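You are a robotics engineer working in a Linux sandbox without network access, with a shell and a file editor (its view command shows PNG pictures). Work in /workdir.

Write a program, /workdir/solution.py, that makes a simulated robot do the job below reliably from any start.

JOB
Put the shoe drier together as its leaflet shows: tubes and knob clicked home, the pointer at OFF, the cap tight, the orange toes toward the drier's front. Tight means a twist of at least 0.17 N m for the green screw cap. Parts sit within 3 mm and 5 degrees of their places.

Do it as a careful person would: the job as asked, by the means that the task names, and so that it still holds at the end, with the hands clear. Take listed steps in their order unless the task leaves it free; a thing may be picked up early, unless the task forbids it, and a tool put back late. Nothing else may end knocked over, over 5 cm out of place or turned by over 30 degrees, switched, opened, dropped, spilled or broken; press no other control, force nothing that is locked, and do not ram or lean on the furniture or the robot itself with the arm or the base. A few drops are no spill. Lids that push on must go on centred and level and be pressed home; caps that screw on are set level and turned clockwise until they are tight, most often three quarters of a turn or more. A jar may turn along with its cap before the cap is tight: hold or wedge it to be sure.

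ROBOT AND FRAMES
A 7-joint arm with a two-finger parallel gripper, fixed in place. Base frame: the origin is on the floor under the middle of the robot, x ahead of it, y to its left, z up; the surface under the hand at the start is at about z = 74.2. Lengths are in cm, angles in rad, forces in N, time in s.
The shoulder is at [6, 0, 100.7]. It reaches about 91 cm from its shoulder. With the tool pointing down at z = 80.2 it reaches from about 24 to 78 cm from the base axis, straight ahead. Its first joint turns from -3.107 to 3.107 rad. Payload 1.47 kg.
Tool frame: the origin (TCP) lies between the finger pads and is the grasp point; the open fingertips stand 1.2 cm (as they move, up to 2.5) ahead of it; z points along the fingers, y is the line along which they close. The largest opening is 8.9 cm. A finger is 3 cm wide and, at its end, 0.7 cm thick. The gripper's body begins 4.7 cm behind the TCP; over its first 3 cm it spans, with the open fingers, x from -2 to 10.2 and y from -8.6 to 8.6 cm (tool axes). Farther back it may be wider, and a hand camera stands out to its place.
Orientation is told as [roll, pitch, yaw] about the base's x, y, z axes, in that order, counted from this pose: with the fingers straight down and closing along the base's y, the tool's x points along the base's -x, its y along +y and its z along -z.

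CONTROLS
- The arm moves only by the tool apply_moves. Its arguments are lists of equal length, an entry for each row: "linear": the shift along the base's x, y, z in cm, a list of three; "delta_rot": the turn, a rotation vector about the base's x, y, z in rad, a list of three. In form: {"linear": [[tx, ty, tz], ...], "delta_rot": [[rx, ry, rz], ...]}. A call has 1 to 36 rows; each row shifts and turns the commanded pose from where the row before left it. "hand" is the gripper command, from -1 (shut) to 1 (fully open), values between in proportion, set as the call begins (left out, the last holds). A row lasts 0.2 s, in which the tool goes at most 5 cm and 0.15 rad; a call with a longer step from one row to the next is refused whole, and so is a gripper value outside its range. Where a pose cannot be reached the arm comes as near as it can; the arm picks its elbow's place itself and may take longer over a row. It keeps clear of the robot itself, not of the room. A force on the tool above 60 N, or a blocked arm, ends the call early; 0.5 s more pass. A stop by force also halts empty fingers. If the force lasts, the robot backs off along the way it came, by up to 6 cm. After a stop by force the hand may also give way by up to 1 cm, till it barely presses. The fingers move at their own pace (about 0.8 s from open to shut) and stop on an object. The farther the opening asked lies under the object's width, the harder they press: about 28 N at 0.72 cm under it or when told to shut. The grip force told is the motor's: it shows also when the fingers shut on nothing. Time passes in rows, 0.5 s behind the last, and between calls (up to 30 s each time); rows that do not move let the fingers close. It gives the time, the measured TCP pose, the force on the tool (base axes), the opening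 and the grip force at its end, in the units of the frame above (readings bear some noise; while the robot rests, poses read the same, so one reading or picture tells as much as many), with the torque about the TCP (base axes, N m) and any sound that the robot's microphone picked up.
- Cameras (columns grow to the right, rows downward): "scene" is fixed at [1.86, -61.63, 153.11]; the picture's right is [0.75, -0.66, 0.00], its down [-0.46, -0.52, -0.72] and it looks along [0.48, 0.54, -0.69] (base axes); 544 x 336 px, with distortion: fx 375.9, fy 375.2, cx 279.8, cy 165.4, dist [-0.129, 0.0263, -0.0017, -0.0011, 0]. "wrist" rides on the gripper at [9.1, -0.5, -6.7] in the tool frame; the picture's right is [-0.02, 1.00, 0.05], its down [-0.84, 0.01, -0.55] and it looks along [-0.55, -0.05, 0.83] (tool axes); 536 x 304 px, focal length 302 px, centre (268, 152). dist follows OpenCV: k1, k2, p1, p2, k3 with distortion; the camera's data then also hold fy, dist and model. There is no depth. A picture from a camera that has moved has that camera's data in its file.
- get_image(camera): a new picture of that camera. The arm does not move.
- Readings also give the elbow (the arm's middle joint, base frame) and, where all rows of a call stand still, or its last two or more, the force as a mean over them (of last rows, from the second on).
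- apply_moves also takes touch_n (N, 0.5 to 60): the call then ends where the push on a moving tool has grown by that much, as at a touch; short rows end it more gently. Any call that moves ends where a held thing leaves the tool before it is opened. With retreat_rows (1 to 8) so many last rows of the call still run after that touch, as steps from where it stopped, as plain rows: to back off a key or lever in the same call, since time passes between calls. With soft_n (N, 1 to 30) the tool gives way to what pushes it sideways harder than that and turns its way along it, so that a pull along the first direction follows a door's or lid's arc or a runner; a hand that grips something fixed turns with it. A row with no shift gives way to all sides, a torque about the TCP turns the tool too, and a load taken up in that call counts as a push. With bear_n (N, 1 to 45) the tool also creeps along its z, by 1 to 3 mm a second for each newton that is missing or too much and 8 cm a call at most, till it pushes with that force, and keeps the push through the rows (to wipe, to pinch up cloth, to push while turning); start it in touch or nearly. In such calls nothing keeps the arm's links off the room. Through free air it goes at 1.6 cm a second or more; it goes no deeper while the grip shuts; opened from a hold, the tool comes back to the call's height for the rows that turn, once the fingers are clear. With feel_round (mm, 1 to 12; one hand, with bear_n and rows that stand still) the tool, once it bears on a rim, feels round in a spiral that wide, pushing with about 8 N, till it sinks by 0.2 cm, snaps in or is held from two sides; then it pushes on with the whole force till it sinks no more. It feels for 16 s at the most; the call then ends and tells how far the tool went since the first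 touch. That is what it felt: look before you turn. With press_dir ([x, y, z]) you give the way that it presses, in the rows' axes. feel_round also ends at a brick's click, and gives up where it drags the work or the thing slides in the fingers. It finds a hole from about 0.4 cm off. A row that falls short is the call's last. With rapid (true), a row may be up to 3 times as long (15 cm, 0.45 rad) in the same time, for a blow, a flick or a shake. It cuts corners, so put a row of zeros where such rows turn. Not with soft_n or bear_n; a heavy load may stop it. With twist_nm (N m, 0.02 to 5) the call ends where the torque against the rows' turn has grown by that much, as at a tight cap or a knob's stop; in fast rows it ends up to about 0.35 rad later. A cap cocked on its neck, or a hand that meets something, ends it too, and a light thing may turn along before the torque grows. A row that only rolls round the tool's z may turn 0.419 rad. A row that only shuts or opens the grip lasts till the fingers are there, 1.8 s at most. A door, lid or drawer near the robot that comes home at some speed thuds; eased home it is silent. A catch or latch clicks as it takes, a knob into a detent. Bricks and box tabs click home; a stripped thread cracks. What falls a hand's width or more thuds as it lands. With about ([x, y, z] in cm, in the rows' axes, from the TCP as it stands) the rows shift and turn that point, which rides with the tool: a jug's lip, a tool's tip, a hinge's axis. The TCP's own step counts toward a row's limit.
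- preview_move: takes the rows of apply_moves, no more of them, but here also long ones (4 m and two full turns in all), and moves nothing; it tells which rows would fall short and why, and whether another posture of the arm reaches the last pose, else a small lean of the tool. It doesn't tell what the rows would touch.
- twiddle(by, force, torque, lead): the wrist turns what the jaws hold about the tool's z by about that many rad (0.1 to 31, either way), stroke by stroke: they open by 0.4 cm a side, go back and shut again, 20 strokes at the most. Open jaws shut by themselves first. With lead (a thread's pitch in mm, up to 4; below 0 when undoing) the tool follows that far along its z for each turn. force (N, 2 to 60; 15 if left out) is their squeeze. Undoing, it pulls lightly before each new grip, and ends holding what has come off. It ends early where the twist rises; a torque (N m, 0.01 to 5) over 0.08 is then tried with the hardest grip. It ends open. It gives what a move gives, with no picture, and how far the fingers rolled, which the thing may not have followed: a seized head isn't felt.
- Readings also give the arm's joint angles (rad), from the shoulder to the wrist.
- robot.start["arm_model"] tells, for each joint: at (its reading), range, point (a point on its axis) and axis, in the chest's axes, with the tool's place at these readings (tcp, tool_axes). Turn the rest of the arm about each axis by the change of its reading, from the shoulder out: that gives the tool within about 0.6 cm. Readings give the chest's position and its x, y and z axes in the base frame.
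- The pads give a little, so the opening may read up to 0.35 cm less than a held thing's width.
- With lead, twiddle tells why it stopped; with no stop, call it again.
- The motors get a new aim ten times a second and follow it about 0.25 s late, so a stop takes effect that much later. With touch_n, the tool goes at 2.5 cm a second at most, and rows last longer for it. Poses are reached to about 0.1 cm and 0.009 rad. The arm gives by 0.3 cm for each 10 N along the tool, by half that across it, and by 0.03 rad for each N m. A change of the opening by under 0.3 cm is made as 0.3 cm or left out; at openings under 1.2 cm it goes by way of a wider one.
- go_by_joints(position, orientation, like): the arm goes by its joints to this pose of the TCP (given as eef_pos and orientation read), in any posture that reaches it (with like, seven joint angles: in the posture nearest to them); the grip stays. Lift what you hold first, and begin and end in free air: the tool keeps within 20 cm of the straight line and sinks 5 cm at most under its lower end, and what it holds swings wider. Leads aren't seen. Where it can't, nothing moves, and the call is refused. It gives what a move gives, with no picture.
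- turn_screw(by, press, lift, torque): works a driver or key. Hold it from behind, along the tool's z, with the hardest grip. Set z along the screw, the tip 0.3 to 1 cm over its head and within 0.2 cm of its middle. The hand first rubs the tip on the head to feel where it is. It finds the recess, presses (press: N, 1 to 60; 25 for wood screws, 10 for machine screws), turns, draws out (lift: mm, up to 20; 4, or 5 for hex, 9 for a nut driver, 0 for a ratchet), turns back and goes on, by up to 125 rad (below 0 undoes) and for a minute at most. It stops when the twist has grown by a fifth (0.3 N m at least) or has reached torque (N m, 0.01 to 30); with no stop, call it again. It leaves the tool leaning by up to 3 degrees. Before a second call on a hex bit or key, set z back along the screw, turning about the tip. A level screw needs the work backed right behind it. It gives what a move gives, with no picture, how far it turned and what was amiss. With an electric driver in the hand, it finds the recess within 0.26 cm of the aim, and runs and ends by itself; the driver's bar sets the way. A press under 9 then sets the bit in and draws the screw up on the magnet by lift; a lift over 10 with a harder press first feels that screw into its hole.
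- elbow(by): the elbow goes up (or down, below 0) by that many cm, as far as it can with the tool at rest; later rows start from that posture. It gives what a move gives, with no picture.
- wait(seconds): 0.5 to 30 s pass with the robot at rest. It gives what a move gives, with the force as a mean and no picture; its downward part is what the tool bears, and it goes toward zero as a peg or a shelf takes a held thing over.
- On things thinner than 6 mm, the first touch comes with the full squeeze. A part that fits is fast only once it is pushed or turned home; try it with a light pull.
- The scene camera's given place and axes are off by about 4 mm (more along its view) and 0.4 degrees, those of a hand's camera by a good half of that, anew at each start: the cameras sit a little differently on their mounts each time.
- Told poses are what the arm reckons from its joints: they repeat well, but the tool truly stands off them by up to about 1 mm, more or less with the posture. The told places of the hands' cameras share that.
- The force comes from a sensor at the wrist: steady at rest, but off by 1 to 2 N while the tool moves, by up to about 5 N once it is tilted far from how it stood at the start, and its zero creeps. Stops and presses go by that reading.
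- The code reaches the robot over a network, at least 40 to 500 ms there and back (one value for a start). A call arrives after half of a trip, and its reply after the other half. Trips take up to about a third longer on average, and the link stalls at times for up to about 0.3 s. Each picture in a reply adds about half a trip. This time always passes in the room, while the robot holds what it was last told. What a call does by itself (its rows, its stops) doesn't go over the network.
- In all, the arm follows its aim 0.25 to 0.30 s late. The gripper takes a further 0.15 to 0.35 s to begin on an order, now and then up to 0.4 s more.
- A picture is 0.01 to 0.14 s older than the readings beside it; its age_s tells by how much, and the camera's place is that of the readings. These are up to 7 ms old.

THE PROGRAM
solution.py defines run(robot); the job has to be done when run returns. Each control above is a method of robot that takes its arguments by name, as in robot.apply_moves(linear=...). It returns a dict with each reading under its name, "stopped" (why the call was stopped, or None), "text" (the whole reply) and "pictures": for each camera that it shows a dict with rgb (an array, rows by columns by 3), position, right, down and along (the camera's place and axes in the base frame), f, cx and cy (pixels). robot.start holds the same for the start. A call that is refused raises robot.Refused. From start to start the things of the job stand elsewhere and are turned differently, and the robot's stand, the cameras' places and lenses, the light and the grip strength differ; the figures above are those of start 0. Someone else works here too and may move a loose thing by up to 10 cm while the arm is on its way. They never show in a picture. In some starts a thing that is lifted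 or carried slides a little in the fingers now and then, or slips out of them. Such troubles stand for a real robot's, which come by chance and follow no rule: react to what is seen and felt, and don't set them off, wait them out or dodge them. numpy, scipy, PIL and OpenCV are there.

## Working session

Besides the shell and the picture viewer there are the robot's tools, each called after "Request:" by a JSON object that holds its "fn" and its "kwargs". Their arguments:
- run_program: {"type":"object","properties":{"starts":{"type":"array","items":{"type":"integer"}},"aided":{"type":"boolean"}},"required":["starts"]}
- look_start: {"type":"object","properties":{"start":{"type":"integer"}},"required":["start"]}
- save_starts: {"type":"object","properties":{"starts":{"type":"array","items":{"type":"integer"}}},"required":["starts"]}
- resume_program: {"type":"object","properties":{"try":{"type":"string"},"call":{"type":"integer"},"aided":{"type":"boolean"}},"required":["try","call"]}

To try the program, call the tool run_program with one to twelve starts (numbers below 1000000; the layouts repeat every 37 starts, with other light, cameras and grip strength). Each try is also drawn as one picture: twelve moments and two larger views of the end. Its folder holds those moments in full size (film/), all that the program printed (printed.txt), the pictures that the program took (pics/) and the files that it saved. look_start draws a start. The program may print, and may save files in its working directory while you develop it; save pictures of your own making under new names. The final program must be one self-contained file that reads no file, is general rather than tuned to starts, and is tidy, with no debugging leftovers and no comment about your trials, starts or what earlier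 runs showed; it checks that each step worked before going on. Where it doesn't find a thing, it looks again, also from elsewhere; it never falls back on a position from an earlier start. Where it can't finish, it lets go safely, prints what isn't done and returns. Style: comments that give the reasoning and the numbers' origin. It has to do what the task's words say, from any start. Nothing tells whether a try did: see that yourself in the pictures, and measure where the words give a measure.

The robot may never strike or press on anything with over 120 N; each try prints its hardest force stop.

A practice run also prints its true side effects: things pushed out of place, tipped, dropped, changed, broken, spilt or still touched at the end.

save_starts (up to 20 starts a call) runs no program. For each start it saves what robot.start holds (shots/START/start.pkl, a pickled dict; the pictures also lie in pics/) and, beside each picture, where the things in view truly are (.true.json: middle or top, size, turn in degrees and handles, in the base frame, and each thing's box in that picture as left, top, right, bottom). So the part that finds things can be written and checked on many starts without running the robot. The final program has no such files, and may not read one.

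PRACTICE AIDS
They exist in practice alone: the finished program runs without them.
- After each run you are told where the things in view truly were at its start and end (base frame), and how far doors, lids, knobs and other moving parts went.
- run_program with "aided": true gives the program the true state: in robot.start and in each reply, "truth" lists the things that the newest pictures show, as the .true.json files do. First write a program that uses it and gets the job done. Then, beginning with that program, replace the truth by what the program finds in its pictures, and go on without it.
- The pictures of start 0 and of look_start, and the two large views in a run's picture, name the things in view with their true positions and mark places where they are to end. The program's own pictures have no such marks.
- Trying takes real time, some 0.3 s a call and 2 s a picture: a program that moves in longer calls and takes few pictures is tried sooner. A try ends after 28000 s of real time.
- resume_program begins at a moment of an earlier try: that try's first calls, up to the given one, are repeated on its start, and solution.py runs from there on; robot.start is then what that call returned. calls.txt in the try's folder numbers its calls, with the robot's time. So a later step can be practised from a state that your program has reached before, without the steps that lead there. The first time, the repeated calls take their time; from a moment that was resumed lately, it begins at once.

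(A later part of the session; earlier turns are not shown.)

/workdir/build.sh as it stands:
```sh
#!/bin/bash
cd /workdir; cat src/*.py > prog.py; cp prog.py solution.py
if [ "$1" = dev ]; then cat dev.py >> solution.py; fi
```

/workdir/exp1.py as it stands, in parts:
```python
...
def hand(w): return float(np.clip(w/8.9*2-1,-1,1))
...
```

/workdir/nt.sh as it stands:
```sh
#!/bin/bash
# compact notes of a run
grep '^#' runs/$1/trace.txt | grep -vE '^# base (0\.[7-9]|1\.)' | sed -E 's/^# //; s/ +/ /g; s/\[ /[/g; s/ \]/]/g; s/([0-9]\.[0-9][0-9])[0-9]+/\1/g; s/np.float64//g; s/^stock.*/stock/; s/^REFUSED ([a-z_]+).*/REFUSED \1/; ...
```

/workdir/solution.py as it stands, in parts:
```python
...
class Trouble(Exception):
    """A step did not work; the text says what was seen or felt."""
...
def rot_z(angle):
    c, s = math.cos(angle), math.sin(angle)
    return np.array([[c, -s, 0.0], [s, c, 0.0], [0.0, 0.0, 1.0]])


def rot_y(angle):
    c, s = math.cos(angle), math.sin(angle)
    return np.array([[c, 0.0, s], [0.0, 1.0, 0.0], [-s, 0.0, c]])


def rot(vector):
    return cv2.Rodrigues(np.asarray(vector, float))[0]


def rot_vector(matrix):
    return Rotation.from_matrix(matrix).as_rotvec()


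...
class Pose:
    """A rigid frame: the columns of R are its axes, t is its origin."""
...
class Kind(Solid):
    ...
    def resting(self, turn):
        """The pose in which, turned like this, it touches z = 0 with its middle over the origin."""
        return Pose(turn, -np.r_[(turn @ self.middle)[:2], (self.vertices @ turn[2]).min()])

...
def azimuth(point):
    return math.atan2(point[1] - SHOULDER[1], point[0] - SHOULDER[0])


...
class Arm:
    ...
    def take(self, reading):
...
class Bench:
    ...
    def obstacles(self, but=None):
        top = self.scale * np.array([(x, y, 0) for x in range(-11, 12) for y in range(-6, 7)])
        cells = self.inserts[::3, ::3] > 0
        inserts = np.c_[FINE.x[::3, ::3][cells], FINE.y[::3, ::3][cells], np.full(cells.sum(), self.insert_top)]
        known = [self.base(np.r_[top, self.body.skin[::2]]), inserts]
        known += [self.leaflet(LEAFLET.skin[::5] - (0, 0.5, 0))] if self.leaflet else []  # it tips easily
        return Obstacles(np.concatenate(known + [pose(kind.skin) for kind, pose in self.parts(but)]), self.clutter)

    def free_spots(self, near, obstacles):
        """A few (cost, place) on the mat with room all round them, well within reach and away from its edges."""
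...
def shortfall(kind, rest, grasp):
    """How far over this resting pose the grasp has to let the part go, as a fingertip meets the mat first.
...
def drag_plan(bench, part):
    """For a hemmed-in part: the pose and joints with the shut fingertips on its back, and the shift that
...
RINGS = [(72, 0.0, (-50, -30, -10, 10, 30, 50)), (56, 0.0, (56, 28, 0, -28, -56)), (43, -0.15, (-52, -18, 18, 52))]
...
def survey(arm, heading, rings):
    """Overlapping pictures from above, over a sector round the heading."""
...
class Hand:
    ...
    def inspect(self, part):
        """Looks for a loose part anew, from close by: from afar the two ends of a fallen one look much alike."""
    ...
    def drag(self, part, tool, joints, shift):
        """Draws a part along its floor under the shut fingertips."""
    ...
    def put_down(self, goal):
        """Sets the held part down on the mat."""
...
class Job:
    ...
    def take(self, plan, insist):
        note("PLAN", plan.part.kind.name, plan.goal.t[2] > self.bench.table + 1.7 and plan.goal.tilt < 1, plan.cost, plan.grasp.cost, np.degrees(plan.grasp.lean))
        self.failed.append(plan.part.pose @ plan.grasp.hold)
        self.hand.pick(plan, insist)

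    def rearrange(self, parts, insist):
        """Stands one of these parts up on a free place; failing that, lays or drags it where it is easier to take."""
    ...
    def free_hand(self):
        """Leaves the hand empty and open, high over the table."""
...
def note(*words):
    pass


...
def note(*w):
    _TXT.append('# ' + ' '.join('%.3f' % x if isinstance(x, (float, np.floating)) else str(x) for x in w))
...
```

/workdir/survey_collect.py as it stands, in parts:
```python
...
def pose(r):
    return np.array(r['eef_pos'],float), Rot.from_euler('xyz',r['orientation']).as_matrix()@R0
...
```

```bash
cd /workdir && cat > dev_up.py <<'EOF'


# ======== practice: lay parts down, drag them, stand them up again; then stop ========
_stock = Job.take_stock
class _Stop(BaseException): pass
def _setup(self, views):
    _stock(self, views); b = self.bench
    rng = np.random.default_rng(int(abs(self.arm.robot.start['eef_pos'][1] * 100)))
    for name, R in [('orange nozzle', rot([-1.65, 0, 0])), [('blue nozzle', rot([1.73, 0, 0])), ('orange nozzle', rot([1.28, 0, 0])), ('orange nozzle', rot_y(1.5))][rng.integers(3)], [('filter', rot_y(1.57)), ('short tube', rot_y(1.57))][rng.integers(2)]]:
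        k = b.kinds[name]; at = k.resting(R)
        try:
            for part in [p for p in b.loose if p.kind is k]:
                ob = b.obstacles(but=part)
                free = [(c + rng.random() * 2, Pose(rot_z(azimuth(s) + y), s)) for c, s in b.free_spots(part.pose.t, ob) for y in np.radians(range(0, 360, 45))]
                for share in (1, .85, .7):
                    rests = [k.resting(rot(rot_vector(at.R) * share) @ rot_z(t)) for t in k.twins]
                    plan = self.plan(part, lambda g: [(c, pl @ r, 2.0) for r in rests if shortfall(k, r, g) is not None for c, pl in free])
                    if plan: break
                if plan: break
            note('SETUP', name, -at.R[2], plan and plan.goal.t)
            if not plan: continue
            self.take(plan, False); self.hand.put_down(plan.goal); self.failed = []
            for n in range(6):
                part = b.loose[-1]; self.hand.inspect(part); part = b.loose[-1]
                if part.pose.tilt < .3: note('SETUP STANDS'); break
                d = n == 0 and rng.random() < .6 and drag_plan(b, part)
                if d: note('DRAG', d[2]); self.hand.drag(part, *d)
                else: self.rearrange([part], False)
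        except Trouble as e:
            note('SETUPFAIL', e); self.free_hand(); self.upset.add(name); _stock(self, survey(self.arm, azimuth(b.base.t), RINGS))
    self.free_hand(); raise Trouble('practice over')
Job.take_stock = _setup
EOF
./build.sh dev; cat dev_up.py >> solution.py; (timeout 560 python3 t20.py '[i for i in range(120) if i%12>9]' | tail -12 | cut -c1-1200)
```

```text
10:5 ora@0 lS6 5s | 11:14 ora@0 dS11 9s | 22:11 ora@0 S7 0s | 23:2 ora@0 dS7 7s | 34:13 ora@2 S6 0s | 35:10 ora@0 S6 0s | 46:0 ora@0 S6 0s | 47:7 ora@0 S7 1s | 58:5 ora@0 S8 0s | 59:14 ora@0 S11 1s | 70:11 ora@0 lS8 9s | 71:2 ora@0 lS9 7s | 82:13 ora@0 dlS8 13s | 83:10 ora@0 S0 0s | 94:0 ora@0 lS9 4s | 95:7 ora@0 dlS6 11s | 106:5 ora@2 lS6 5s | 107:14 ora@0 S7 0s | 118:11 ora[1.0, -0.0, -0.1]@6 ddddd 36s | 119:2 ora@0 S0 0s
```

Request:
{"fn": "run_program", "kwargs": {"starts": [19,20,26,30,33], "aided": true}}

```text
start 19: the program ran to its end; ended at 157 s after 95 calls; force stops 0; side effects: none; picture: runs/016_start19/film.png
truly, at the start (base frame, cm): shoe drier base middle [33.2, 45.4, 76.5], turned -139.0 degrees; orange shoe nozzle middle [20.7, 75.1, 77.1], turned 48.0 degrees; blue glove nozzle middle [18.7, 50.4, 76.9], turned 97.0 degrees; orange shoe nozzle middle [22.4, 32.9, 77.1], turned -19.0 degrees; blue glove nozzle middle [52.4, 47.0, 76.9], turned -108.0 degrees; air filter middle [45.3, 19.7, 76.7], turned 139.0 degrees; cedar scent block middle [1.9, 44.2, 74.8], turned -46.0 degrees; long air tube middle [14.1, 69.1, 80.4], turned -26.0 degrees; short air tube middle [5.8, 73.1, 78.1], turned -26.0 degrees; long air tube middle [55.8, 32.3, 80.4], turned 140.0 degrees; short air tube middle [62.9, 26.3, 78.1], turned 140.0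 degrees; green screw cap middle [5.3, 53.5, 76.3], turned -48.0 degrees; black timer knob middle [52.3, 11.8, 75.8], turned 18.0 degrees; packing insert middle [53.9, 22.8, 74.1], turned -40.0 degrees; air freshener can middle [66.5, 45.8, 83.9], turned 52.0 degrees
truly, at the end (base frame, cm): shoe drier base middle [33.2, 45.4, 76.5], turned -139.0 degrees; orange shoe nozzle middle [10.9, 42.0, 74.9], turned 126.0 degrees; blue glove nozzle middle [18.7, 50.4, 76.9], turned 97.0 degrees; orange shoe nozzle middle [22.4, 32.9, 77.1], turned -19.0 degrees; blue glove nozzle middle [52.4, 47.0, 76.9], turned -108.0 degrees; air filter middle [45.3, 19.7, 76.7], turned 139.0 degrees; cedar scent block middle [1.9, 44.2, 74.8], turned -46.0 degrees; long air tube middle [14.1, 69.1, 80.4], turned -26.0 degrees; short air tube middle [5.8, 73.1, 78.1], turned -26.0 degrees; long air tube middle [55.8, 32.3, 80.4], turned 140.0 degrees; short air tube middle [62.9, 26.3, 78.1], turned 140.0 degrees; green screw cap middle [5.3, 53.5, 76.3], turned -48.0 degrees; black timer knob middle [52.3, 11.8, 75.8], turned 18.0 degrees; packing insert middle [6.3, 63.4, 74.1], turned -26.0 degrees
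truly, parts that move: card box left lid wing turns from 90 (shut) to 0 (open) degrees: 0 at the start, 0 to 0 on the way, 0 at the end; card box left back ear turns from 90 (shut) to 0 (open) degrees: 0 at the start, 0 to 0 on the way, 0 at the end; card box lid flap turns from 90 (shut) to 0 (open) degrees: 0 at the start, 0 to 0 on the way, 0 at the end
the arm was blocked (arm near the robot's body); the commanded pose is now the measured one
Not done: cedar, filter, knob, cap, short tube, short tube, long tube, long tube, blue nozzle, blue nozzle, orange nozzle, orange nozzle

start 20: the program ran to its end; ended at 662 s after 366 calls; force stops 1, the hardest at 60 N; side effects: none; picture: runs/016_start20/film.png
truly, at the start (base frame, cm): shoe drier base middle [41.9, 34.9, 76.7], turned -44.0 degrees; orange shoe nozzle middle [18.0, 74.0, 77.3], turned -105.0 degrees; blue glove nozzle middle [50.6, 44.7, 77.1], turned 140.0 degrees; orange shoe nozzle middle [25.5, 36.2, 77.3], turned 175.0 degrees; blue glove nozzle middle [42.6, -1.6, 77.1], turned 27.0 degrees; air filter middle [9.8, 51.0, 77.0], turned 123.0 degrees; cedar scent block middle [35.7, 59.7, 75.0], turned 125.0 degrees; long air tube middle [62.8, 14.1, 80.7], turned 124.0 degrees; short air tube middle [23.9, 60.1, 78.3], turned -58.0 degrees; long air tube middle [57.5, 21.9, 80.7], turned -55.0 degrees; short air tube middle [29.0, 52.1, 78.3], turned 123.0 degrees; green screw cap middle [46.8, 6.7, 76.5], turned -141.0 degrees; black timer knob middle [13.9, 44.7, 76.1], turned -124.0 degrees; packing insert middle [53.0, 13.1, 74.3], turned -56.0 degrees
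truly, at the end (base frame, cm): shoe drier base middle [41.9, 34.9, 76.7], turned -44.0 degrees; orange shoe nozzle middle [18.0, 74.0, 77.3], turned -105.0 degrees; blue glove nozzle middle [45.3, 50.9, 74.4], turned 50.0 degrees; orange shoe nozzle middle [27.9, 25.9, 74.7], turned 70.0 degrees; blue glove nozzle middle [42.6, -1.6, 77.1], turned 27.0 degrees; air filter middle [9.8, 51.0, 77.0], turned 123.0 degrees; cedar scent block middle [35.7, 59.7, 75.0], turned 125.0 degrees; long air tube middle [62.8, 14.1, 80.7], turned 124.0 degrees; short air tube middle [23.9, 60.1, 78.3], turned -58.0 degrees; long air tube middle [57.5, 21.9, 80.7], turned -55.0 degrees; short air tube middle [16.8, 33.2, 74.9], turned 19.0 degrees; green screw cap middle [46.8, 6.7, 76.5], turned -141.0 degrees; black timer knob middle [13.9, 44.7, 76.1], turned -124.0 degrees
truly, parts that move: card box left lid wing turns from 90 (shut) to 0 (open) degrees: 0 at the start, 0 to 0 on the way, 0 at the end; card box left back ear turns from 90 (shut) to 0 (open) degrees: 0 at the start, 0 to 0 on the way, 0 at the end; card box lid turns from 90 (shut) to 0 (open) degrees: 0 at the start, 0 to 0 on the way, 0 at the end; card box lid flap turns from 90 (shut) to 0 (open) degrees: 0 at the start, 0 to 0 on the way, 0 at the end
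practice over
Not done: cedar, filter, knob, cap, short tube, short tube, long tube, long tube, blue nozzle, blue nozzle, orange nozzle, orange nozzle

start 26: the program ran to its end; ended at 458 s after 275 calls; force stops 0; side effects: none; picture: runs/016_start26/film.png
truly, at the start (base frame, cm): shoe drier base middle [52.2, 8.1, 78.2], turned -75.0 degrees; orange shoe nozzle middle [31.8, 2.8, 78.9], turned 60.0 degrees; blue glove nozzle middle [39.6, 2.2, 78.7], turned -169.0 degrees; orange shoe nozzle middle [66.5, -15.3, 78.9], turned -173.0 degrees; blue glove nozzle middle [75.9, -21.4, 78.7], turned 107.0 degrees; air filter middle [36.5, 38.3, 78.5], turned 96.0 degrees; cedar scent block middle [65.3, 15.3, 76.3], turned -146.0 degrees; long air tube middle [53.0, -30.3, 82.7], turned -87.0 degrees; short air tube middle [56.3, 29.8, 80.0], turned -82.0 degrees; long air tube middle [55.1, 40.3, 82.7], turned 96.0 degrees; short air tube middle [52.4, -19.7, 80.0], turned 92.0 degrees; green screw cap middle [35.2, -30.0, 78.0], turned -32.0 degrees; black timer knob middle [36.3, 28.9, 77.5], turned -83.0 degrees
truly, at the end (base frame, cm): shoe drier base middle [52.2, 8.1, 78.2], turned -75.0 degrees; orange shoe nozzle middle [31.8, 2.8, 78.9], turned 60.0 degrees; blue glove nozzle middle [39.6, 2.2, 78.7], turned -169.0 degrees; orange shoe nozzle middle [40.6, -6.5, 78.9], turned 168.0 degrees; blue glove nozzle middle [64.5, -11.4, 78.7], turned 172.0 degrees; air filter middle [33.2, 52.7, 77.7], turned -72.0 degrees; cedar scent block middle [65.3, 15.3, 76.3], turned -146.0 degrees; long air tube middle [53.0, -30.3, 82.7], turned -87.0 degrees; short air tube middle [56.3, 29.8, 80.0], turned -82.0 degrees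; long air tube middle [55.1, 40.3, 82.7], turned 96.0 degrees; short air tube middle [52.4, -19.7, 80.0], turned 92.0 degrees; green screw cap middle [35.2, -30.0, 78.0], turned -32.0 degrees; black timer knob middle [36.3, 28.8, 77.5], turned -83.0 degrees; packing insert middle [46.0, 34.0, 75.5], turned -84.0 degrees
truly, parts that move: card box lid flap turns from 90 (shut) to 0 (open) degrees: 0 at the start, 0 to 0 on the way, 0 at the end; card box left lid wing turns from 90 (shut) to 0 (open) degrees: 0 at the start, 0 to 0 on the way, 0 at the end; card box lid turns from 90 (shut) to 0 (open) degrees: 0 at the start, 0 to 0 on the way, 0 at the end; card box right lid wing turns from 90 (shut) to 0 (open) degrees: 0 at the start, 0 to 0 on the way, 0 at the end
practice over
Not done: cedar, filter, knob, cap, short tube, short tube, long tube, long tube, blue nozzle, blue nozzle, orange nozzle, orange nozzle

start 30: the program ran to its end; ended at 524 s after 263 calls; force stops 0; side effects: none; picture: runs/016_start30/film.png
truly, at the start (base frame, cm): shoe drier base middle [53.6, 7.5, 77.1], turned -156.0 degrees; orange shoe nozzle middle [45.6, 50.7, 77.8], turned 77.0 degrees; blue glove nozzle middle [70.2, 39.0, 77.5], turned -104.0 degrees; orange shoe nozzle middle [35.2, -5.4, 77.8], turned -42.0 degrees; blue glove nozzle middle [67.4, -17.4, 77.5], turned -155.0 degrees; air filter middle [39.1, -19.8, 77.4], turned 94.0 degrees; cedar scent block middle [28.3, 38.0, 75.2], turned 112.0 degrees; long air tube middle [59.1, 28.4, 81.6], turned -94.0 degrees; short air tube middle [58.6, -29.2, 78.9], turned 95.0 degrees; long air tube middle [57.9, -18.6, 81.6], turned 94.0 degrees; short air tube middle [59.9,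 39.0, 78.9], turned -95.0 degrees; green screw cap middle [38.6, 28.7, 76.9], turned 105.0 degrees; black timer knob middle [38.7, -29.5, 76.3], turned 88.0 degrees; packing insert middle [49.8, 34.4, 74.3], turned -94.0 degrees
truly, at the end (base frame, cm): shoe drier base middle [53.6, 7.5, 77.1], turned -156.0 degrees; orange shoe nozzle middle [38.9, 16.9, 77.8], turned -108.0 degrees; blue glove nozzle middle [34.5, 54.5, 77.5], turned 17.0 degrees; orange shoe nozzle middle [35.2, -5.4, 77.8], turned -42.0 degrees; blue glove nozzle middle [67.4, -17.4, 77.5], turned -155.0 degrees; air filter middle [39.1, -19.8, 77.4], turned 94.0 degrees; cedar scent block middle [28.3, 38.0, 75.2], turned 112.0 degrees; long air tube middle [59.1, 28.4, 81.6], turned -94.0 degrees; short air tube middle [63.0, -5.5, 78.0], turned -51.0 degrees; long air tube middle [57.9, -18.6, 81.6], turned 94.0 degrees; short air tube middle [59.9, 39.0, 78.9], turned -95.0 degrees; green screw cap middle [38.6, 28.7, 76.9], turned 105.0 degrees; black timer knob middle [38.7, -29.5, 76.3], turned 88.0 degrees; shoe drier leaflet middle [81.5, 8.7, 86.5], turned -90.0 degrees; packing insert middle [48.5, -24.5, 74.3], turned -86.0 degrees
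truly, parts that move: card box lid flap turns from 90 (shut) to 0 (open) degrees: 0 at the start, 0 to 0 on the way, 0 at the end; card box left lid wing turns from 90 (shut) to 0 (open) degrees: 0 at the start, 0 to 0 on the way, 0 at the end
practice over
Not done: cedar, filter, knob, cap, short tube, short tube, long tube, long tube, blue nozzle, blue nozzle, orange nozzle, orange nozzle

start 33: the program ran to its end; ended at 774 s after 333 calls; force stops 1, the hardest at 61 N; side effects: none; picture: runs/016_start33/film.png
truly, at the start (base frame, cm): shoe drier base middle [52.4, -10.4, 76.4], turned -43.0 degrees; orange shoe nozzle middle [73.2, 22.4, 77.1], turned -175.0 degrees; blue glove nozzle middle [32.3, -2.3, 76.8], turned -114.0 degrees; orange shoe nozzle middle [60.4, -28.0, 77.1], turned -117.0 degrees; blue glove nozzle middle [67.0, -39.2, 76.8], turned -16.0 degrees; air filter middle [32.5, -31.4, 76.7], turned 95.0 degrees; cedar scent block middle [67.3, 21.5, 74.8], turned -19.0 degrees; long air tube middle [49.7, -39.3, 80.4], turned 95.0 degrees; short air tube middle [48.9, -30.0, 78.0], turned -85.0 degrees; long air tube middle [57.9, 18.1, 80.4], turned -82.0 degrees; short air tube middle [56.4, 27.3, 78.0], turned 98.0 degrees; green screw cap middle [41.6, 16.7, 76.3], turned -62.0 degrees; black timer knob middle [35.7, -40.0, 75.8], turned 117.0 degrees; packing insert middle [40.8, -35.4, 74.1], turned -85.0 degrees; laundry detergent middle [28.2, -65.1, 87.5], turned 100.0 degrees
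truly, at the end (base frame, cm): shoe drier base middle [52.4, -10.4, 76.4], turned -43.0 degrees; orange shoe nozzle middle [44.0, 42.4, 74.9], turned -176.0 degrees; orange shoe nozzle middle [60.4, -28.0, 77.1], turned -117.0 degrees; blue glove nozzle middle [67.0, -39.2, 76.8], turned -16.0 degrees; air filter middle [45.8, -18.1, 73.7], turned 120.0 degrees; cedar scent block middle [67.3, 21.5, 74.8], turned -19.0 degrees; long air tube middle [55.0, -44.4, 75.7], turned -79.0 degrees; short air tube middle [48.4, -26.8, 78.0], turned -78.0 degrees; long air tube middle [57.6, 18.3, 80.4], turned -84.0 degrees; short air tube middle [56.5, 27.5, 78.0], turned 97.0 degrees; green screw cap middle [41.3, 17.4, 76.3], turned -64.0 degrees; black timer knob middle [36.1, -38.4, 75.8], turned 121.0 degrees
truly, parts that move: card box left lid wing turns from 90 (shut) to 0 (open) degrees: 0 at the start, 0 to 0 on the way, 0 at the end; card box left back ear turns from 90 (shut) to 0 (open) degrees: 0 at the start, 0 to 0 on the way, 0 at the end; card box lid flap turns from 90 (shut) to 0 (open) degrees: 0 at the start, 0 to 0 on the way, 0 at the end
practice over
Not done: cedar, filter, knob, cap, short tube, short tube, long tube, long tube, blue nozzle, blue nozzle, orange nozzle, orange nozzle
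```

```bash
cd /workdir && cat > tr.sh <<'EOF'
#!/bin/bash
# tr.sh RUN PATTERN BEFORE AFTER : compact trace round the first match
grep -B$3 -A$4 -m${5:-1} -E "$2" runs/$1/trace.txt | grep -v '^# base' | sed -E 's/ T=\[[^]]*\]//; s/ mF=(None|\[[^]]*\])//; s/apply //; s/ t=[0-9.]+//; s/\{\} //; s/([0-9]\.[0-9][0-9])[0-9]+/\1/g; s/, /,/g' | cut -c1-210
EOF
chmod +x tr.sh; ./tr.sh 016_start19 'blocked' 9 5; echo; ./tr.sh 016_start20 'above|exceed|60 N|SETUPFAIL.*force' 9 2; echo;  ./tr.sh 016_start33 'above|exceed|60 N|SETUPFAIL.*force' 10 2; for s in 20 26 30 33; do ./nt.sh 016_start$s | tr '|' '\n' | grep -E 'SETUP|PLAN|inspect|DRAG|TROUBLE|REFUSED' | sed -E 's/inspect \[\(([.0-9]+)\)\] ([0-9]) .*array\(\[[^]]*, ([-.0-9 ]+)\]\)\).*/i\1:z\3/; s/PLAN [a-z ]+//; s/^(SETUP [a-z]+).*\] \[.*/\1/' | tr '\n' '|'; echo; done
```

```text
  86 look[28]
# refit orange nozzle 0.87 [0.01 0.03 0.   ]
  87 p=[6.45,36.0,84.69] o=[0.69,0.70,-1.81] F=[-2.3,2.6,2.1] w=5.77 j7=1.90 ez=130.11  ["out of reach,approached as far as the arm can: row 1 (row 1: the arm would meet the robot's body; short by 1.6 cm and 0.
  88 {'touch_n': 6} p=[8.71,37.81,84.05] o=[0.69,0.70,-1.81] F=[-2.5,2.4,2.2] w=5.77 j7=1.89 ez=129.91  
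  89 {'hand': -1.0} p=[8.73,37.8,84.04] o=[0.69,0.70,-1.81] F=[-2.6,2.3,2.1] w=0.0 j7=1.89 ez=129.91  
# grip -3.61
# SETUPFAIL the fingers did not close on it as planned
  90 {'hand': 0.03} p=[8.73,37.8,84.04] o=[0.69,0.70,-1.81] F=[-2.6,2.5,2.1] w=4.58 j7=1.89 ez=129.91  
  91 p=[6.43,35.96,84.71] o=[0.69,0.70,-1.81] F=[-2.4,2.6,2.1] w=4.58 j7=1.90 ez=130.09  
  92 go_by p=[8.53,37.09,84.94] o=[1.00,0.25,-1.35] F=[-2.8,2.6,2.3] w=4.58 j7=1.30 ez=129.69 the arm was blocked (arm near the robot's body); the commanded pose is now the measured one 
# cpu 38.37

  133 look[39]
# refit orange nozzle 0.89 [ 0.05 -0.09  0.   ]
  134 p=[24.94,29.73,77.28] o=[0.01,1.19,2.34] F=[0.1,0.4,-0.3] w=6.4 j7=2.81 ez=120.89  
  135 {'touch_n': 6} p=[27.68,26.86,75.75] o=[0.01,1.19,2.34] F=[-0.1,0.2,-0.1] w=6.4 j7=2.83 ez=120.98  
  136 {'hand': -1.0} p=[27.65,26.89,75.77] o=[0.01,1.19,2.34] F=[-0.1,0.3,-0.1] w=4.33 j7=2.83 ez=120.98  
# grip 0.10
  137 p=[27.65,26.86,78.75] o=[0.01,1.19,2.34] F=[-0.1,-0.2,-0.8] w=4.33 j7=2.80 ez=122.91  
# REFUSED go_by_joints it found no way there; nothing moved {'position': [26.00,26.52,81.48],'orientation': [0.0,-0.94,1.76],'like': [0.47,-0.09,0.0,2.86,1.56,0.89,0.47]}
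  138 p=[19.45,19.46,77.08] o=[0.71,0.59,2.47] F=[11.0,7.3,23.7] w=4.33 j7=2.25 ez=126.3  
  139 p=[18.1,19.02,76.61] o=[0.74,0.49,2.43] F=[0.3,-0.2,-0.9] w=4.33 j7=2.17 ez=126.48 stopped in row 3: the force on the tool passed its limit at 60 N (the readings are from after the stop); the c ["out of r
# SETUPFAIL stopped in row 3: the force on the tool passed its limit at 60 N (the readings are from after the stop); the commanded pose is now the measured one
  140 {'hand': -1.0} p=[18.14,19.05,76.62] o=[0.74,0.49,2.43] F=[0.2,-0.1,-0.9] w=4.33 j7=2.17 ez=126.48  

  238 p=[32.11,-13.09,78.9] o=[-0.01,-0.21,0.27] F=[0.6,-1.1,-0.6] w=4.28 j7=1.58 ez=129.27  
# REFUSED go_by_joints it found no way there; nothing moved {'position': [32.15,-13.08,123.68],'orientation': [-0.01,-0.21,0.27],'like': [-0.59,-0.58,0.0,1.82,0.15,1.75,2.30]}
  239 p=[43.27,-10.19,93.26] o=[0.06,-0.35,0.4] F=[0.9,-1.0,-0.7] w=4.28 j7=1.75 ez=128.21  
  240 p=[42.64,-9.88,109.4] o=[0.04,-0.31,0.44] F=[0.3,-0.8,-0.6] w=4.28 j7=1.90 ez=127.2  
  241 p=[32.14,-13.09,123.68] o=[-0.01,-0.21,0.28] F=[0.6,-1.0,-0.8] w=4.28 j7=1.99 ez=127.0  
  242 go_by p=[65.84,-31.26,123.6] o=[-0.00,1.31,2.65] F=[0.3,0.6,-1.6] w=4.28 j7=0.55 ez=129.5  
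# REFUSED go_by_joints it found no way there; nothing moved {'position': [42.73,-19.31,79.68],'orientation': [2.22e-16,1.30,2.65],'like': [-1.85,0.66,1.00,2.88,2.87,1.23,2.55]}
  243 p=[59.4,-38.19,103.64] o=[-0.74,0.46,1.44] F=[0.8,-0.2,-1.2] w=4.28 j7=0.82 ez=128.7  
  244 p=[50.65,-33.53,85.75] o=[-0.36,-0.33,0.77] F=[1.0,-0.7,-0.8] w=4.28 j7=1.14 ez=127.7  
  245 p=[49.49,-31.13,84.32] o=[-0.19,-0.45,0.53] F=[0.3,-0.9,-0.8] w=4.28 j7=1.28 ez=127.81 stopped in row 4: the force on the tool passed its limit at 61 N (the readings are from after the stop); the c 
# SETUPFAIL stopped in row 4: the force on the tool passed its limit at 61 N (the readings are from after the stop); the commanded pose is now the measured one
  246 {'hand': -1.0} p=[49.49,-31.16,84.34] o=[-0.19,-0.45,0.53] F=[0.4,-0.9,-1.0] w=4.28 j7=1.28 ez=127.81  
  247 p=[49.52,-31.12,89.38] o=[-0.19,-0.45,0.53] F=[0.5,-0.7,-1.2] w=4.28 j7=1.40 ez=129.02  
SETUP orange|False 8.63 3.07 -22.50|REFUSED go_by_joints|i.86:z-.62|False 17.18 7.94 -60.00|i.88:z-.63|False 15.92 5.06 170.00|i.87:z-.62|False 17.27 7.94 -60.00|REFUSED go_by_joints|SETUPFAIL stopped in row 3: the force on the tool passed its limit at 60 N (the readings are from after the stop); the commanded pose is now the measured one|SETUP blue|False 9.81 5.07 -22.50|REFUSED go_by_joints|i.86:z-.16|DRAG [-2.29 1.92 .]|i.87:z-.17|False 9.86 5.88 -35.00|SETUPFAIL the arm was blocked; the commanded pose is now the measured one|SETUP short|False 7.61 3.59 -30.00|i.58:z.01|DRAG [-2.29 -1.92 .]|SETUPFAIL it was not felt under the fingertips|
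SETUP orange|False 6.81 5.68 60.00|i.89:z-.62|DRAG [1.04 -5.90 .]|i.90:z-.62|False 22.36 7.68 -75.00|i.90:z.29|False 9.44 4.38 75.00|i.91:z1.|SETUP STANDS|SETUP blue|False 10.90 7.89 -45.00|i.91:z-.16|DRAG [3. . .]|i.92:z-.16|False 7.02 5.69 -45.00|i.95:z1.|SETUP STANDS|SETUP filter|False 5.33 3.57 -22.50|i.78:z.07|False 10.07 9.02 70.00|i.85:z1.|SETUP STANDS|
SETUP orange|False 4.26 1.57 -22.50|i.87:z-.62|DRAG [6. . .]|i.87:z-.62|False 18.43 9.37 -70.00|REFUSED go_by_joints|i.91:z1.|SETUP STANDS|SETUP blue|False 9.18 5.59 30.00|REFUSED go_by_joints|i.88:z-.16|DRAG [3. . .]|i.90:z-.16|False 8.25 5.61 70.00|REFUSED go_by_joints|i.94:z1.|SETUP STANDS|SETUP short|False 5.96 1.57 -22.50|i.81:z-.00|False 4.75 2.12 60.00|i.82:z1.|SETUP STANDS|
SETUP orange|False 1.08 .00 .00|i.86:z-.61|DRAG [3. . .]|i.83:z-.62|False 17.86 9.45 -65.00|SETUPFAIL the fingers met something on their way to it|SETUP orange nozzle [.99 -. -.07] None|SETUP filter|False 5.53 4.61 -37.50|i.68:z-.04|DRAG [-2.29 1.92 .]|i.68:z-.03|DRAG [-1.5 2.59 .] [. . -1.]|i.69:z-.02|DRAG [-3. . .] [. . -1.]|i.66:z-.05|DRAG [3. . .] [. . -1.]|i.72:z.05|False 13.98 8.96 75.00|REFUSED go_by_joints|REFUSED go_by_joints|SETUPFAIL stopped in row 4: the force on the tool passed its limit at 61 N (the readings are from after the stop); the commanded pose is now the measured one|REFUSED go_by_joints|REFUSED go_by_joints|
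```

```bash
cd /workdir && wc -l src/*.py && cat src/30_armmodel.py && cat src/60_arm.py
```

```text
    97 src/10_geometry.py
   195 src/20_shapes.py
   137 src/30_armmodel.py
   296 src/40_views.py
   247 src/50_finding.py
   123 src/60_arm.py
   259 src/70_bench.py
   206 src/80_grasps.py
    86 src/85_survey.py
   351 src/88_hand.py
   194 src/90_job.py
  2191 total
# ---------------------------------------------------------------------------------------------
# The arm and the hand, for planning. Link lengths are those of robot.start["arm_model"] with
# all joints turned back to zero.
# ---------------------------------------------------------------------------------------------

SHOULDER = np.array([6.0, 0.0, 100.7])
UPPER_ARM, FOREARM = np.array([5.25, 0.0, 29.3]), np.array([-7.75, 0.0, 34.25])
WRIST_TO_TCP = np.array([-7.6, 0.0, 24.68])
FLANGE = np.diag([-1.0, -1.0, 1.0])
LONGEST_REACH = 64.2  # shoulder to wrist; fully stretched it is 64.9
JOINT_LOW = np.array([-2.95, -1.9, -2.95, 0.1, -2.95, -1.5, -2.95])  # 0.1 rad inside the ranges
JOINT_HIGH = np.array([2.95, 1.9, 2.95, 2.95, 2.95, 2.6, 2.95])
POLE, POLE_BERTH = np.array([-10.0, 19.0]), 13.0  # the elbow keeps this far from the pole on the robot's stand
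SWINGS = (0.0, 0.3, -0.3, 0.6, -0.6)  # swinging the elbow aside closes the gap in the last joint's range
FULL_OPENING = 8.9


def azimuth(point):
    return math.atan2(point[1] - SHOULDER[1], point[0] - SHOULDER[0])


def radius(point):
    return math.hypot(point[0] - SHOULDER[0], point[1] - SHOULDER[1])


def hand_yaw(tool):
    return math.atan2(-tool.R[0, 1], tool.R[1, 1])


def polar(distance, angle, z):
    return np.array([SHOULDER[0] + distance * math.cos(angle), distance * math.sin(angle), z])


def forward(joints):
    """The tool's pose, and the places of the elbow and the wrist."""
    upper = rot_z(joints[0]) @ rot_y(joints[1]) @ rot_z(joints[2])
    fore = upper @ rot_y(joints[3])
    hand = fore @ rot_z(joints[4]) @ rot_y(joints[5])
    elbow = SHOULDER + upper @ UPPER_ARM
    wrist = elbow + fore @ FOREARM
    return Pose(hand @ rot_z(joints[6]) @ FLANGE, wrist + hand @ WRIST_TO_TCP), elbow, wrist


def posture(tool, swing=0.0):
    """Joint angles for a tool pose with the elbow `swing` rad off its highest place, or None."""
    l1, l2 = math.hypot(*UPPER_ARM), math.hypot(*FOREARM)
    straight = math.atan2(UPPER_ARM[0], UPPER_ARM[2]) - math.atan2(FOREARM[0], FOREARM[2])
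    z = tool.R[:, 2]
    on_axis = tool.t - WRIST_TO_TCP[2] * z - SHOULDER
    fore_axis = np.array([on_axis[0], on_axis[1], 0.0])
    # The wrist lies beside the tool's axis, on the side that the forearm comes from: iterate.
    for _ in range(6):
        side = fore_axis - (fore_axis @ z) * z
        wrist = on_axis + WRIST_TO_TCP[0] * side / max(math.hypot(*side), 1e-9)
        reach = math.hypot(*wrist)
        j4 = straight + math.acos(min(1.0, max(-1.0, (reach ** 2 - l1 ** 2 - l2 ** 2) / (2 * l1 * l2))))
        folded = UPPER_ARM + rot_y(j4) @ FOREARM
        j1 = math.atan2(wrist[1], wrist[0])
        j2, j3 = math.acos(wrist[2] / reach) - math.atan2(folded[0], folded[2]), 0.0
        upper = rot_z(j1) @ rot_y(j2)
        if swing:
            upper = rot(wrist / reach * swing) @ upper
        fore = upper @ rot_y(j4)
        fore_axis = fore[:, 2]
    if reach > LONGEST_REACH or norm((SHOULDER + upper @ UPPER_ARM)[:2] - POLE) < POLE_BERTH:
        return None
    if swing:
        s = -1.0 if upper[2, 0] > 0 else 1.0
        j1, j2 = math.atan2(s * upper[1, 2], s * upper[0, 2]), s * math.acos(upper[2, 2])
        j3 = math.atan2(s * upper[2, 1], -s * upper[2, 0])
    rest = fore.T @ tool.R @ FLANGE
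    joints = np.array([j1, j2, j3, j4, math.atan2(rest[1, 2], rest[0, 2]), math.acos(min(1.0, rest[2, 2])),
                       math.atan2(rest[2, 1], -rest[2, 0])])
    # A nearly straight wrist is singular: small moves would spin joints 5 and 7.
    if joints[5] < 0.3 or (joints < JOINT_LOW).any() or (joints > JOINT_HIGH).any():
        return None
    return joints


def any_posture(tool):
    return next((joints for joints in (posture(tool, swing) for swing in SWINGS) if joints is not None), None)


def within_reach(tool):
    """The pose, moved toward the middle of the arm's range as far as needed, and its joints; or None."""
    inward = rot_z(azimuth(tool.t))[:, 0] * (-1 if radius(tool.t) > 42 else 1)
    for shift in range(0, 32, 2):
        joints = any_posture(tool.shifted(shift * inward))
        if joints is not None:
            return tool.shifted(shift * inward), joints
    return None


def tip_ahead(opening):
    """The fingertips swing on 5.5 cm links: 1.2 cm ahead of the TCP when open, up to 2.5 cm."""
    return math.sqrt(5.5 ** 2 - (3.55 - (FULL_OPENING - opening) / 2) ** 2) - 3.0


def finger_boxes(opening):
    """Low and high corners (tool frame) of boxes round each finger, which thickens toward its links."""
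    tip, y = tip_ahead(opening), opening / 2
    one = np.array([[(-1.5, y, tip - 1.5), (1.5, y + 0.85, tip)],
                    [(-1.6, y, tip - 3.8), (1.6, y + 1.4, tip - 1.5)],
                    [(-1.6, y + 0.2, tip - 5.0), (1.6, y + 2.6, tip - 3.8)],
                    [(-1.6, y + 0.3, -7.7), (1.6, y + 4.15, tip - 5.0)]])
    return np.r_[one, np.sort(one * [1, -1, 1], axis=1)]


# Palm, gripper housing with its plug, wrist, the hand camera's front and back, and the camera's rod (tool frame).
BODY_BOXES = np.array([[(-2.1, -5.0, -7.7), (2.1, 5.0, -4.7)], [(-4.0, -6.5, -15.0), (4.0, 6.5, -7.7)],
                       [(-6.0, -2.0, -15.0), (-4.0, 2.0, -10.0)], [(-5.0, -5.0, -29.0), (5.0, 5.0, -15.0)],
                       [(7.5, -2.0, -7.7), (10.3, 2.0, -5.6)], [(7.5, -2.0, -10.0), (12.0, 2.0, -7.7)],
                       [(4.0, -1.0, -15.0), (9.0, 1.0, -9.0)]])


CORNER_PICKS = np.array(list(itertools.product((0, 1), repeat=3)))


def box_corners(boxes):
    return boxes[:, CORNER_PICKS, np.arange(3)].reshape(-1, 3)


def segment_distance(points, a, b):
    part = np.clip((points - a) @ (b - a) / ((b - a) @ (b - a)), 0, 1)
    return norm(points - a - part[:, None] * (b - a))


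def box_distance(points, boxes):
    """Distance from each point to the nearest box, negative inside."""
    beyond = np.abs(points[:, None] - boxes.mean(1)) - (boxes[:, 1] - boxes[:, 0]) / 2
    return (norm(np.maximum(beyond, 0)) + np.minimum(beyond.max(2), 0)).min(1)


def tool_pose(reading):
    return Pose(Rotation.from_euler("xyz", reading["orientation"]).as_matrix() @ TOOL_DOWN, reading["eef_pos"])


# ---------------------------------------------------------------------------------------------
# Driving the arm
# ---------------------------------------------------------------------------------------------

GIVE_ALONG, GIVE_ACROSS = 0.03, 0.015  # cm for each N on the tool
CREEP = 0.35  # pushing down on something firm, the arm bends the hand outward by this share of its aim's descent


class Arm:
    """The robot's controls in terms of poses. `aim` is the commanded pose, `tool` the measured one."""

    def __init__(self, robot):
        self.robot, self.lens, self.sounds, self.zero = robot, Lens(), [], np.zeros(4)
        self.take(robot.start)
        self.aim = self.tool
        picture = robot.get_image(camera="wrist")["pictures"]["wrist"]
        self.eye = View(picture, self.lens, self.tool, self.opening)  # kept for the camera's geometry
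        self.mount = self.tool.inverse() @ self.eye.told

    def take(self, reading):
        self.tool, self.joints = tool_pose(reading), np.array(reading["joint angles"])
        self.opening, self.stopped = reading["gripper_width"], reading.get("stopped")
        self.load = np.r_[reading.get("mean force", reading["wrist_force"]), reading["torque"][2]]
        for heard in re.findall(r"^heard: (.*)", reading.get("text", ""), re.MULTILINE):
            self.sounds += re.findall(r"\w+", heard)
        if self.stopped and "left the tool" in self.stopped:
            self.aim = self.tool
            raise Trouble("the part slipped out of the fingers")

    def tare(self):
        """The sensor's zero creeps, so it is taken anew whenever the hand rests in free air."""
        self.zero = self.load

    @property
    def force(self):
        return (self.load - self.zero)[:3]

    @property
    def twist(self):
        """The torque against a clockwise turn about the vertical."""
        return (self.load - self.zero)[3]

    def look(self):
        picture = self.robot.get_image(camera="wrist")["pictures"]["wrist"]
        self.tool = camera_pose(picture) @ self.mount.inverse()  # the arm may have settled since the last reading
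        return View(picture, self.lens, self.tool, self.opening)

    def would_see(self, tool, point):
        pixel = self.eye.project(self.eye.tool(tool.local(point)))
        return (pixel > 25).all() and (pixel < np.array(self.eye.grey.shape[::-1]) - 25).all()

    def move(self, goal, step=3.0, turn=0.14, pivot=None, still=0, **options):
        """Goes straight to the goal, turning about `pivot`. Gives the reason if it was stopped."""
        start = self.aim
        pivot = start.t if pivot is None else pivot
        rotation = rot_vector(goal.R @ start.R.T)
        shift = goal.t - start.turned(rotation, pivot).t
        count = math.ceil(max(1, norm(shift) / step, norm(rotation) / turn))
        poses = [start.turned(rotation * part, pivot).shifted(shift * part) for part in np.linspace(0, 1, count + 1)]
        rest = [[0.0, 0.0, 0.0]] * still
        for first in range(0, count, 36 - still):
            leg = poses[first:first + 37 - still]
            self.take(self.robot.apply_moves(linear=np.diff([pose.t for pose in leg], axis=0).tolist() + rest,
                                             delta_rot=[(rotation / count).tolist()] * (len(leg) - 1) + rest,
                                             **options))
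            self.aim = leg[-1]
            if self.stopped:
                # After a touch the robot's aim stays on the line of the move; otherwise it is the measured pose.
                part = (self.tool.t - start.t) @ unit(shift) / max(norm(shift), 1e-9)
                on_line = start.turned(rotation * part, pivot).shifted(shift * part)
                self.aim = on_line if "on the row's line" in self.stopped else self.tool
                break
        return self.stopped

    def glide(self, goal, **options):
        """A straight move that is to meet nothing."""
        if self.move(goal, **options):
            raise Trouble(self.stopped)

    def touch(self, goal, force, step):
        """Goes toward the goal until something pushes back with this force, and tells whether it did."""
        stopped = self.move(goal, step=step, touch_n=force)
        if stopped and "as was asked" not in stopped:
            raise Trouble(stopped)
        return bool(stopped)

    def trimmed(self, goal):
        """The aim that brings the measured pose to the goal, if the arm stays off its aim as it is now."""
        return goal @ self.tool.inverse() @ self.aim

    def lean(self, force, pliant=False):
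        """One small step toward pushing down with this force, giving way to whatever pushes sideways.

        If `pliant`, it also gives way to a twist; otherwise the hand is taken to bear on something firm.
        """
        down = np.clip(GIVE_ALONG * (force - self.force[2]), -0.25, 0.25)
        if pliant:
            aim = self.aim.turned(np.clip(0.15 * self.twist, -0.015, 0.015) * UP, self.aim.t)
        else:
            aim = self.aim.shifted(-CREEP * down * rot_z(azimuth(self.aim.t))[:, 0])
        self.glide(aim.shifted(np.r_[0.8 * GIVE_ACROSS * self.force[:2], -down]), still=2)

    def swing(self, goal, joints):
        """Goes by the joints, which keeps the elbow high; straight if the robot finds no such way."""
        orientation = Rotation.from_matrix(goal.R @ TOOL_DOWN).as_euler("xyz")
        try:
            self.take(self.robot.go_by_joints(position=goal.t.tolist(), orientation=orientation.tolist(),
                                              like=joints.tolist()))
        except self.robot.Refused:
            for between in np.linspace(self.joints, joints, 2 + int(np.abs(joints - self.joints).max() / 0.6))[1:-1]:
                self.glide(forward(between)[0])
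            self.glide(goal)
        self.aim = self.tool if self.stopped else goal
        if self.stopped:
            raise Trouble(self.stopped)

    def open(self, width):
        self.move(self.aim, still=1, hand=float(np.clip(2 * width / FULL_OPENING - 1, -1, 1)))

    def shut(self):
        self.open(0.0)
```

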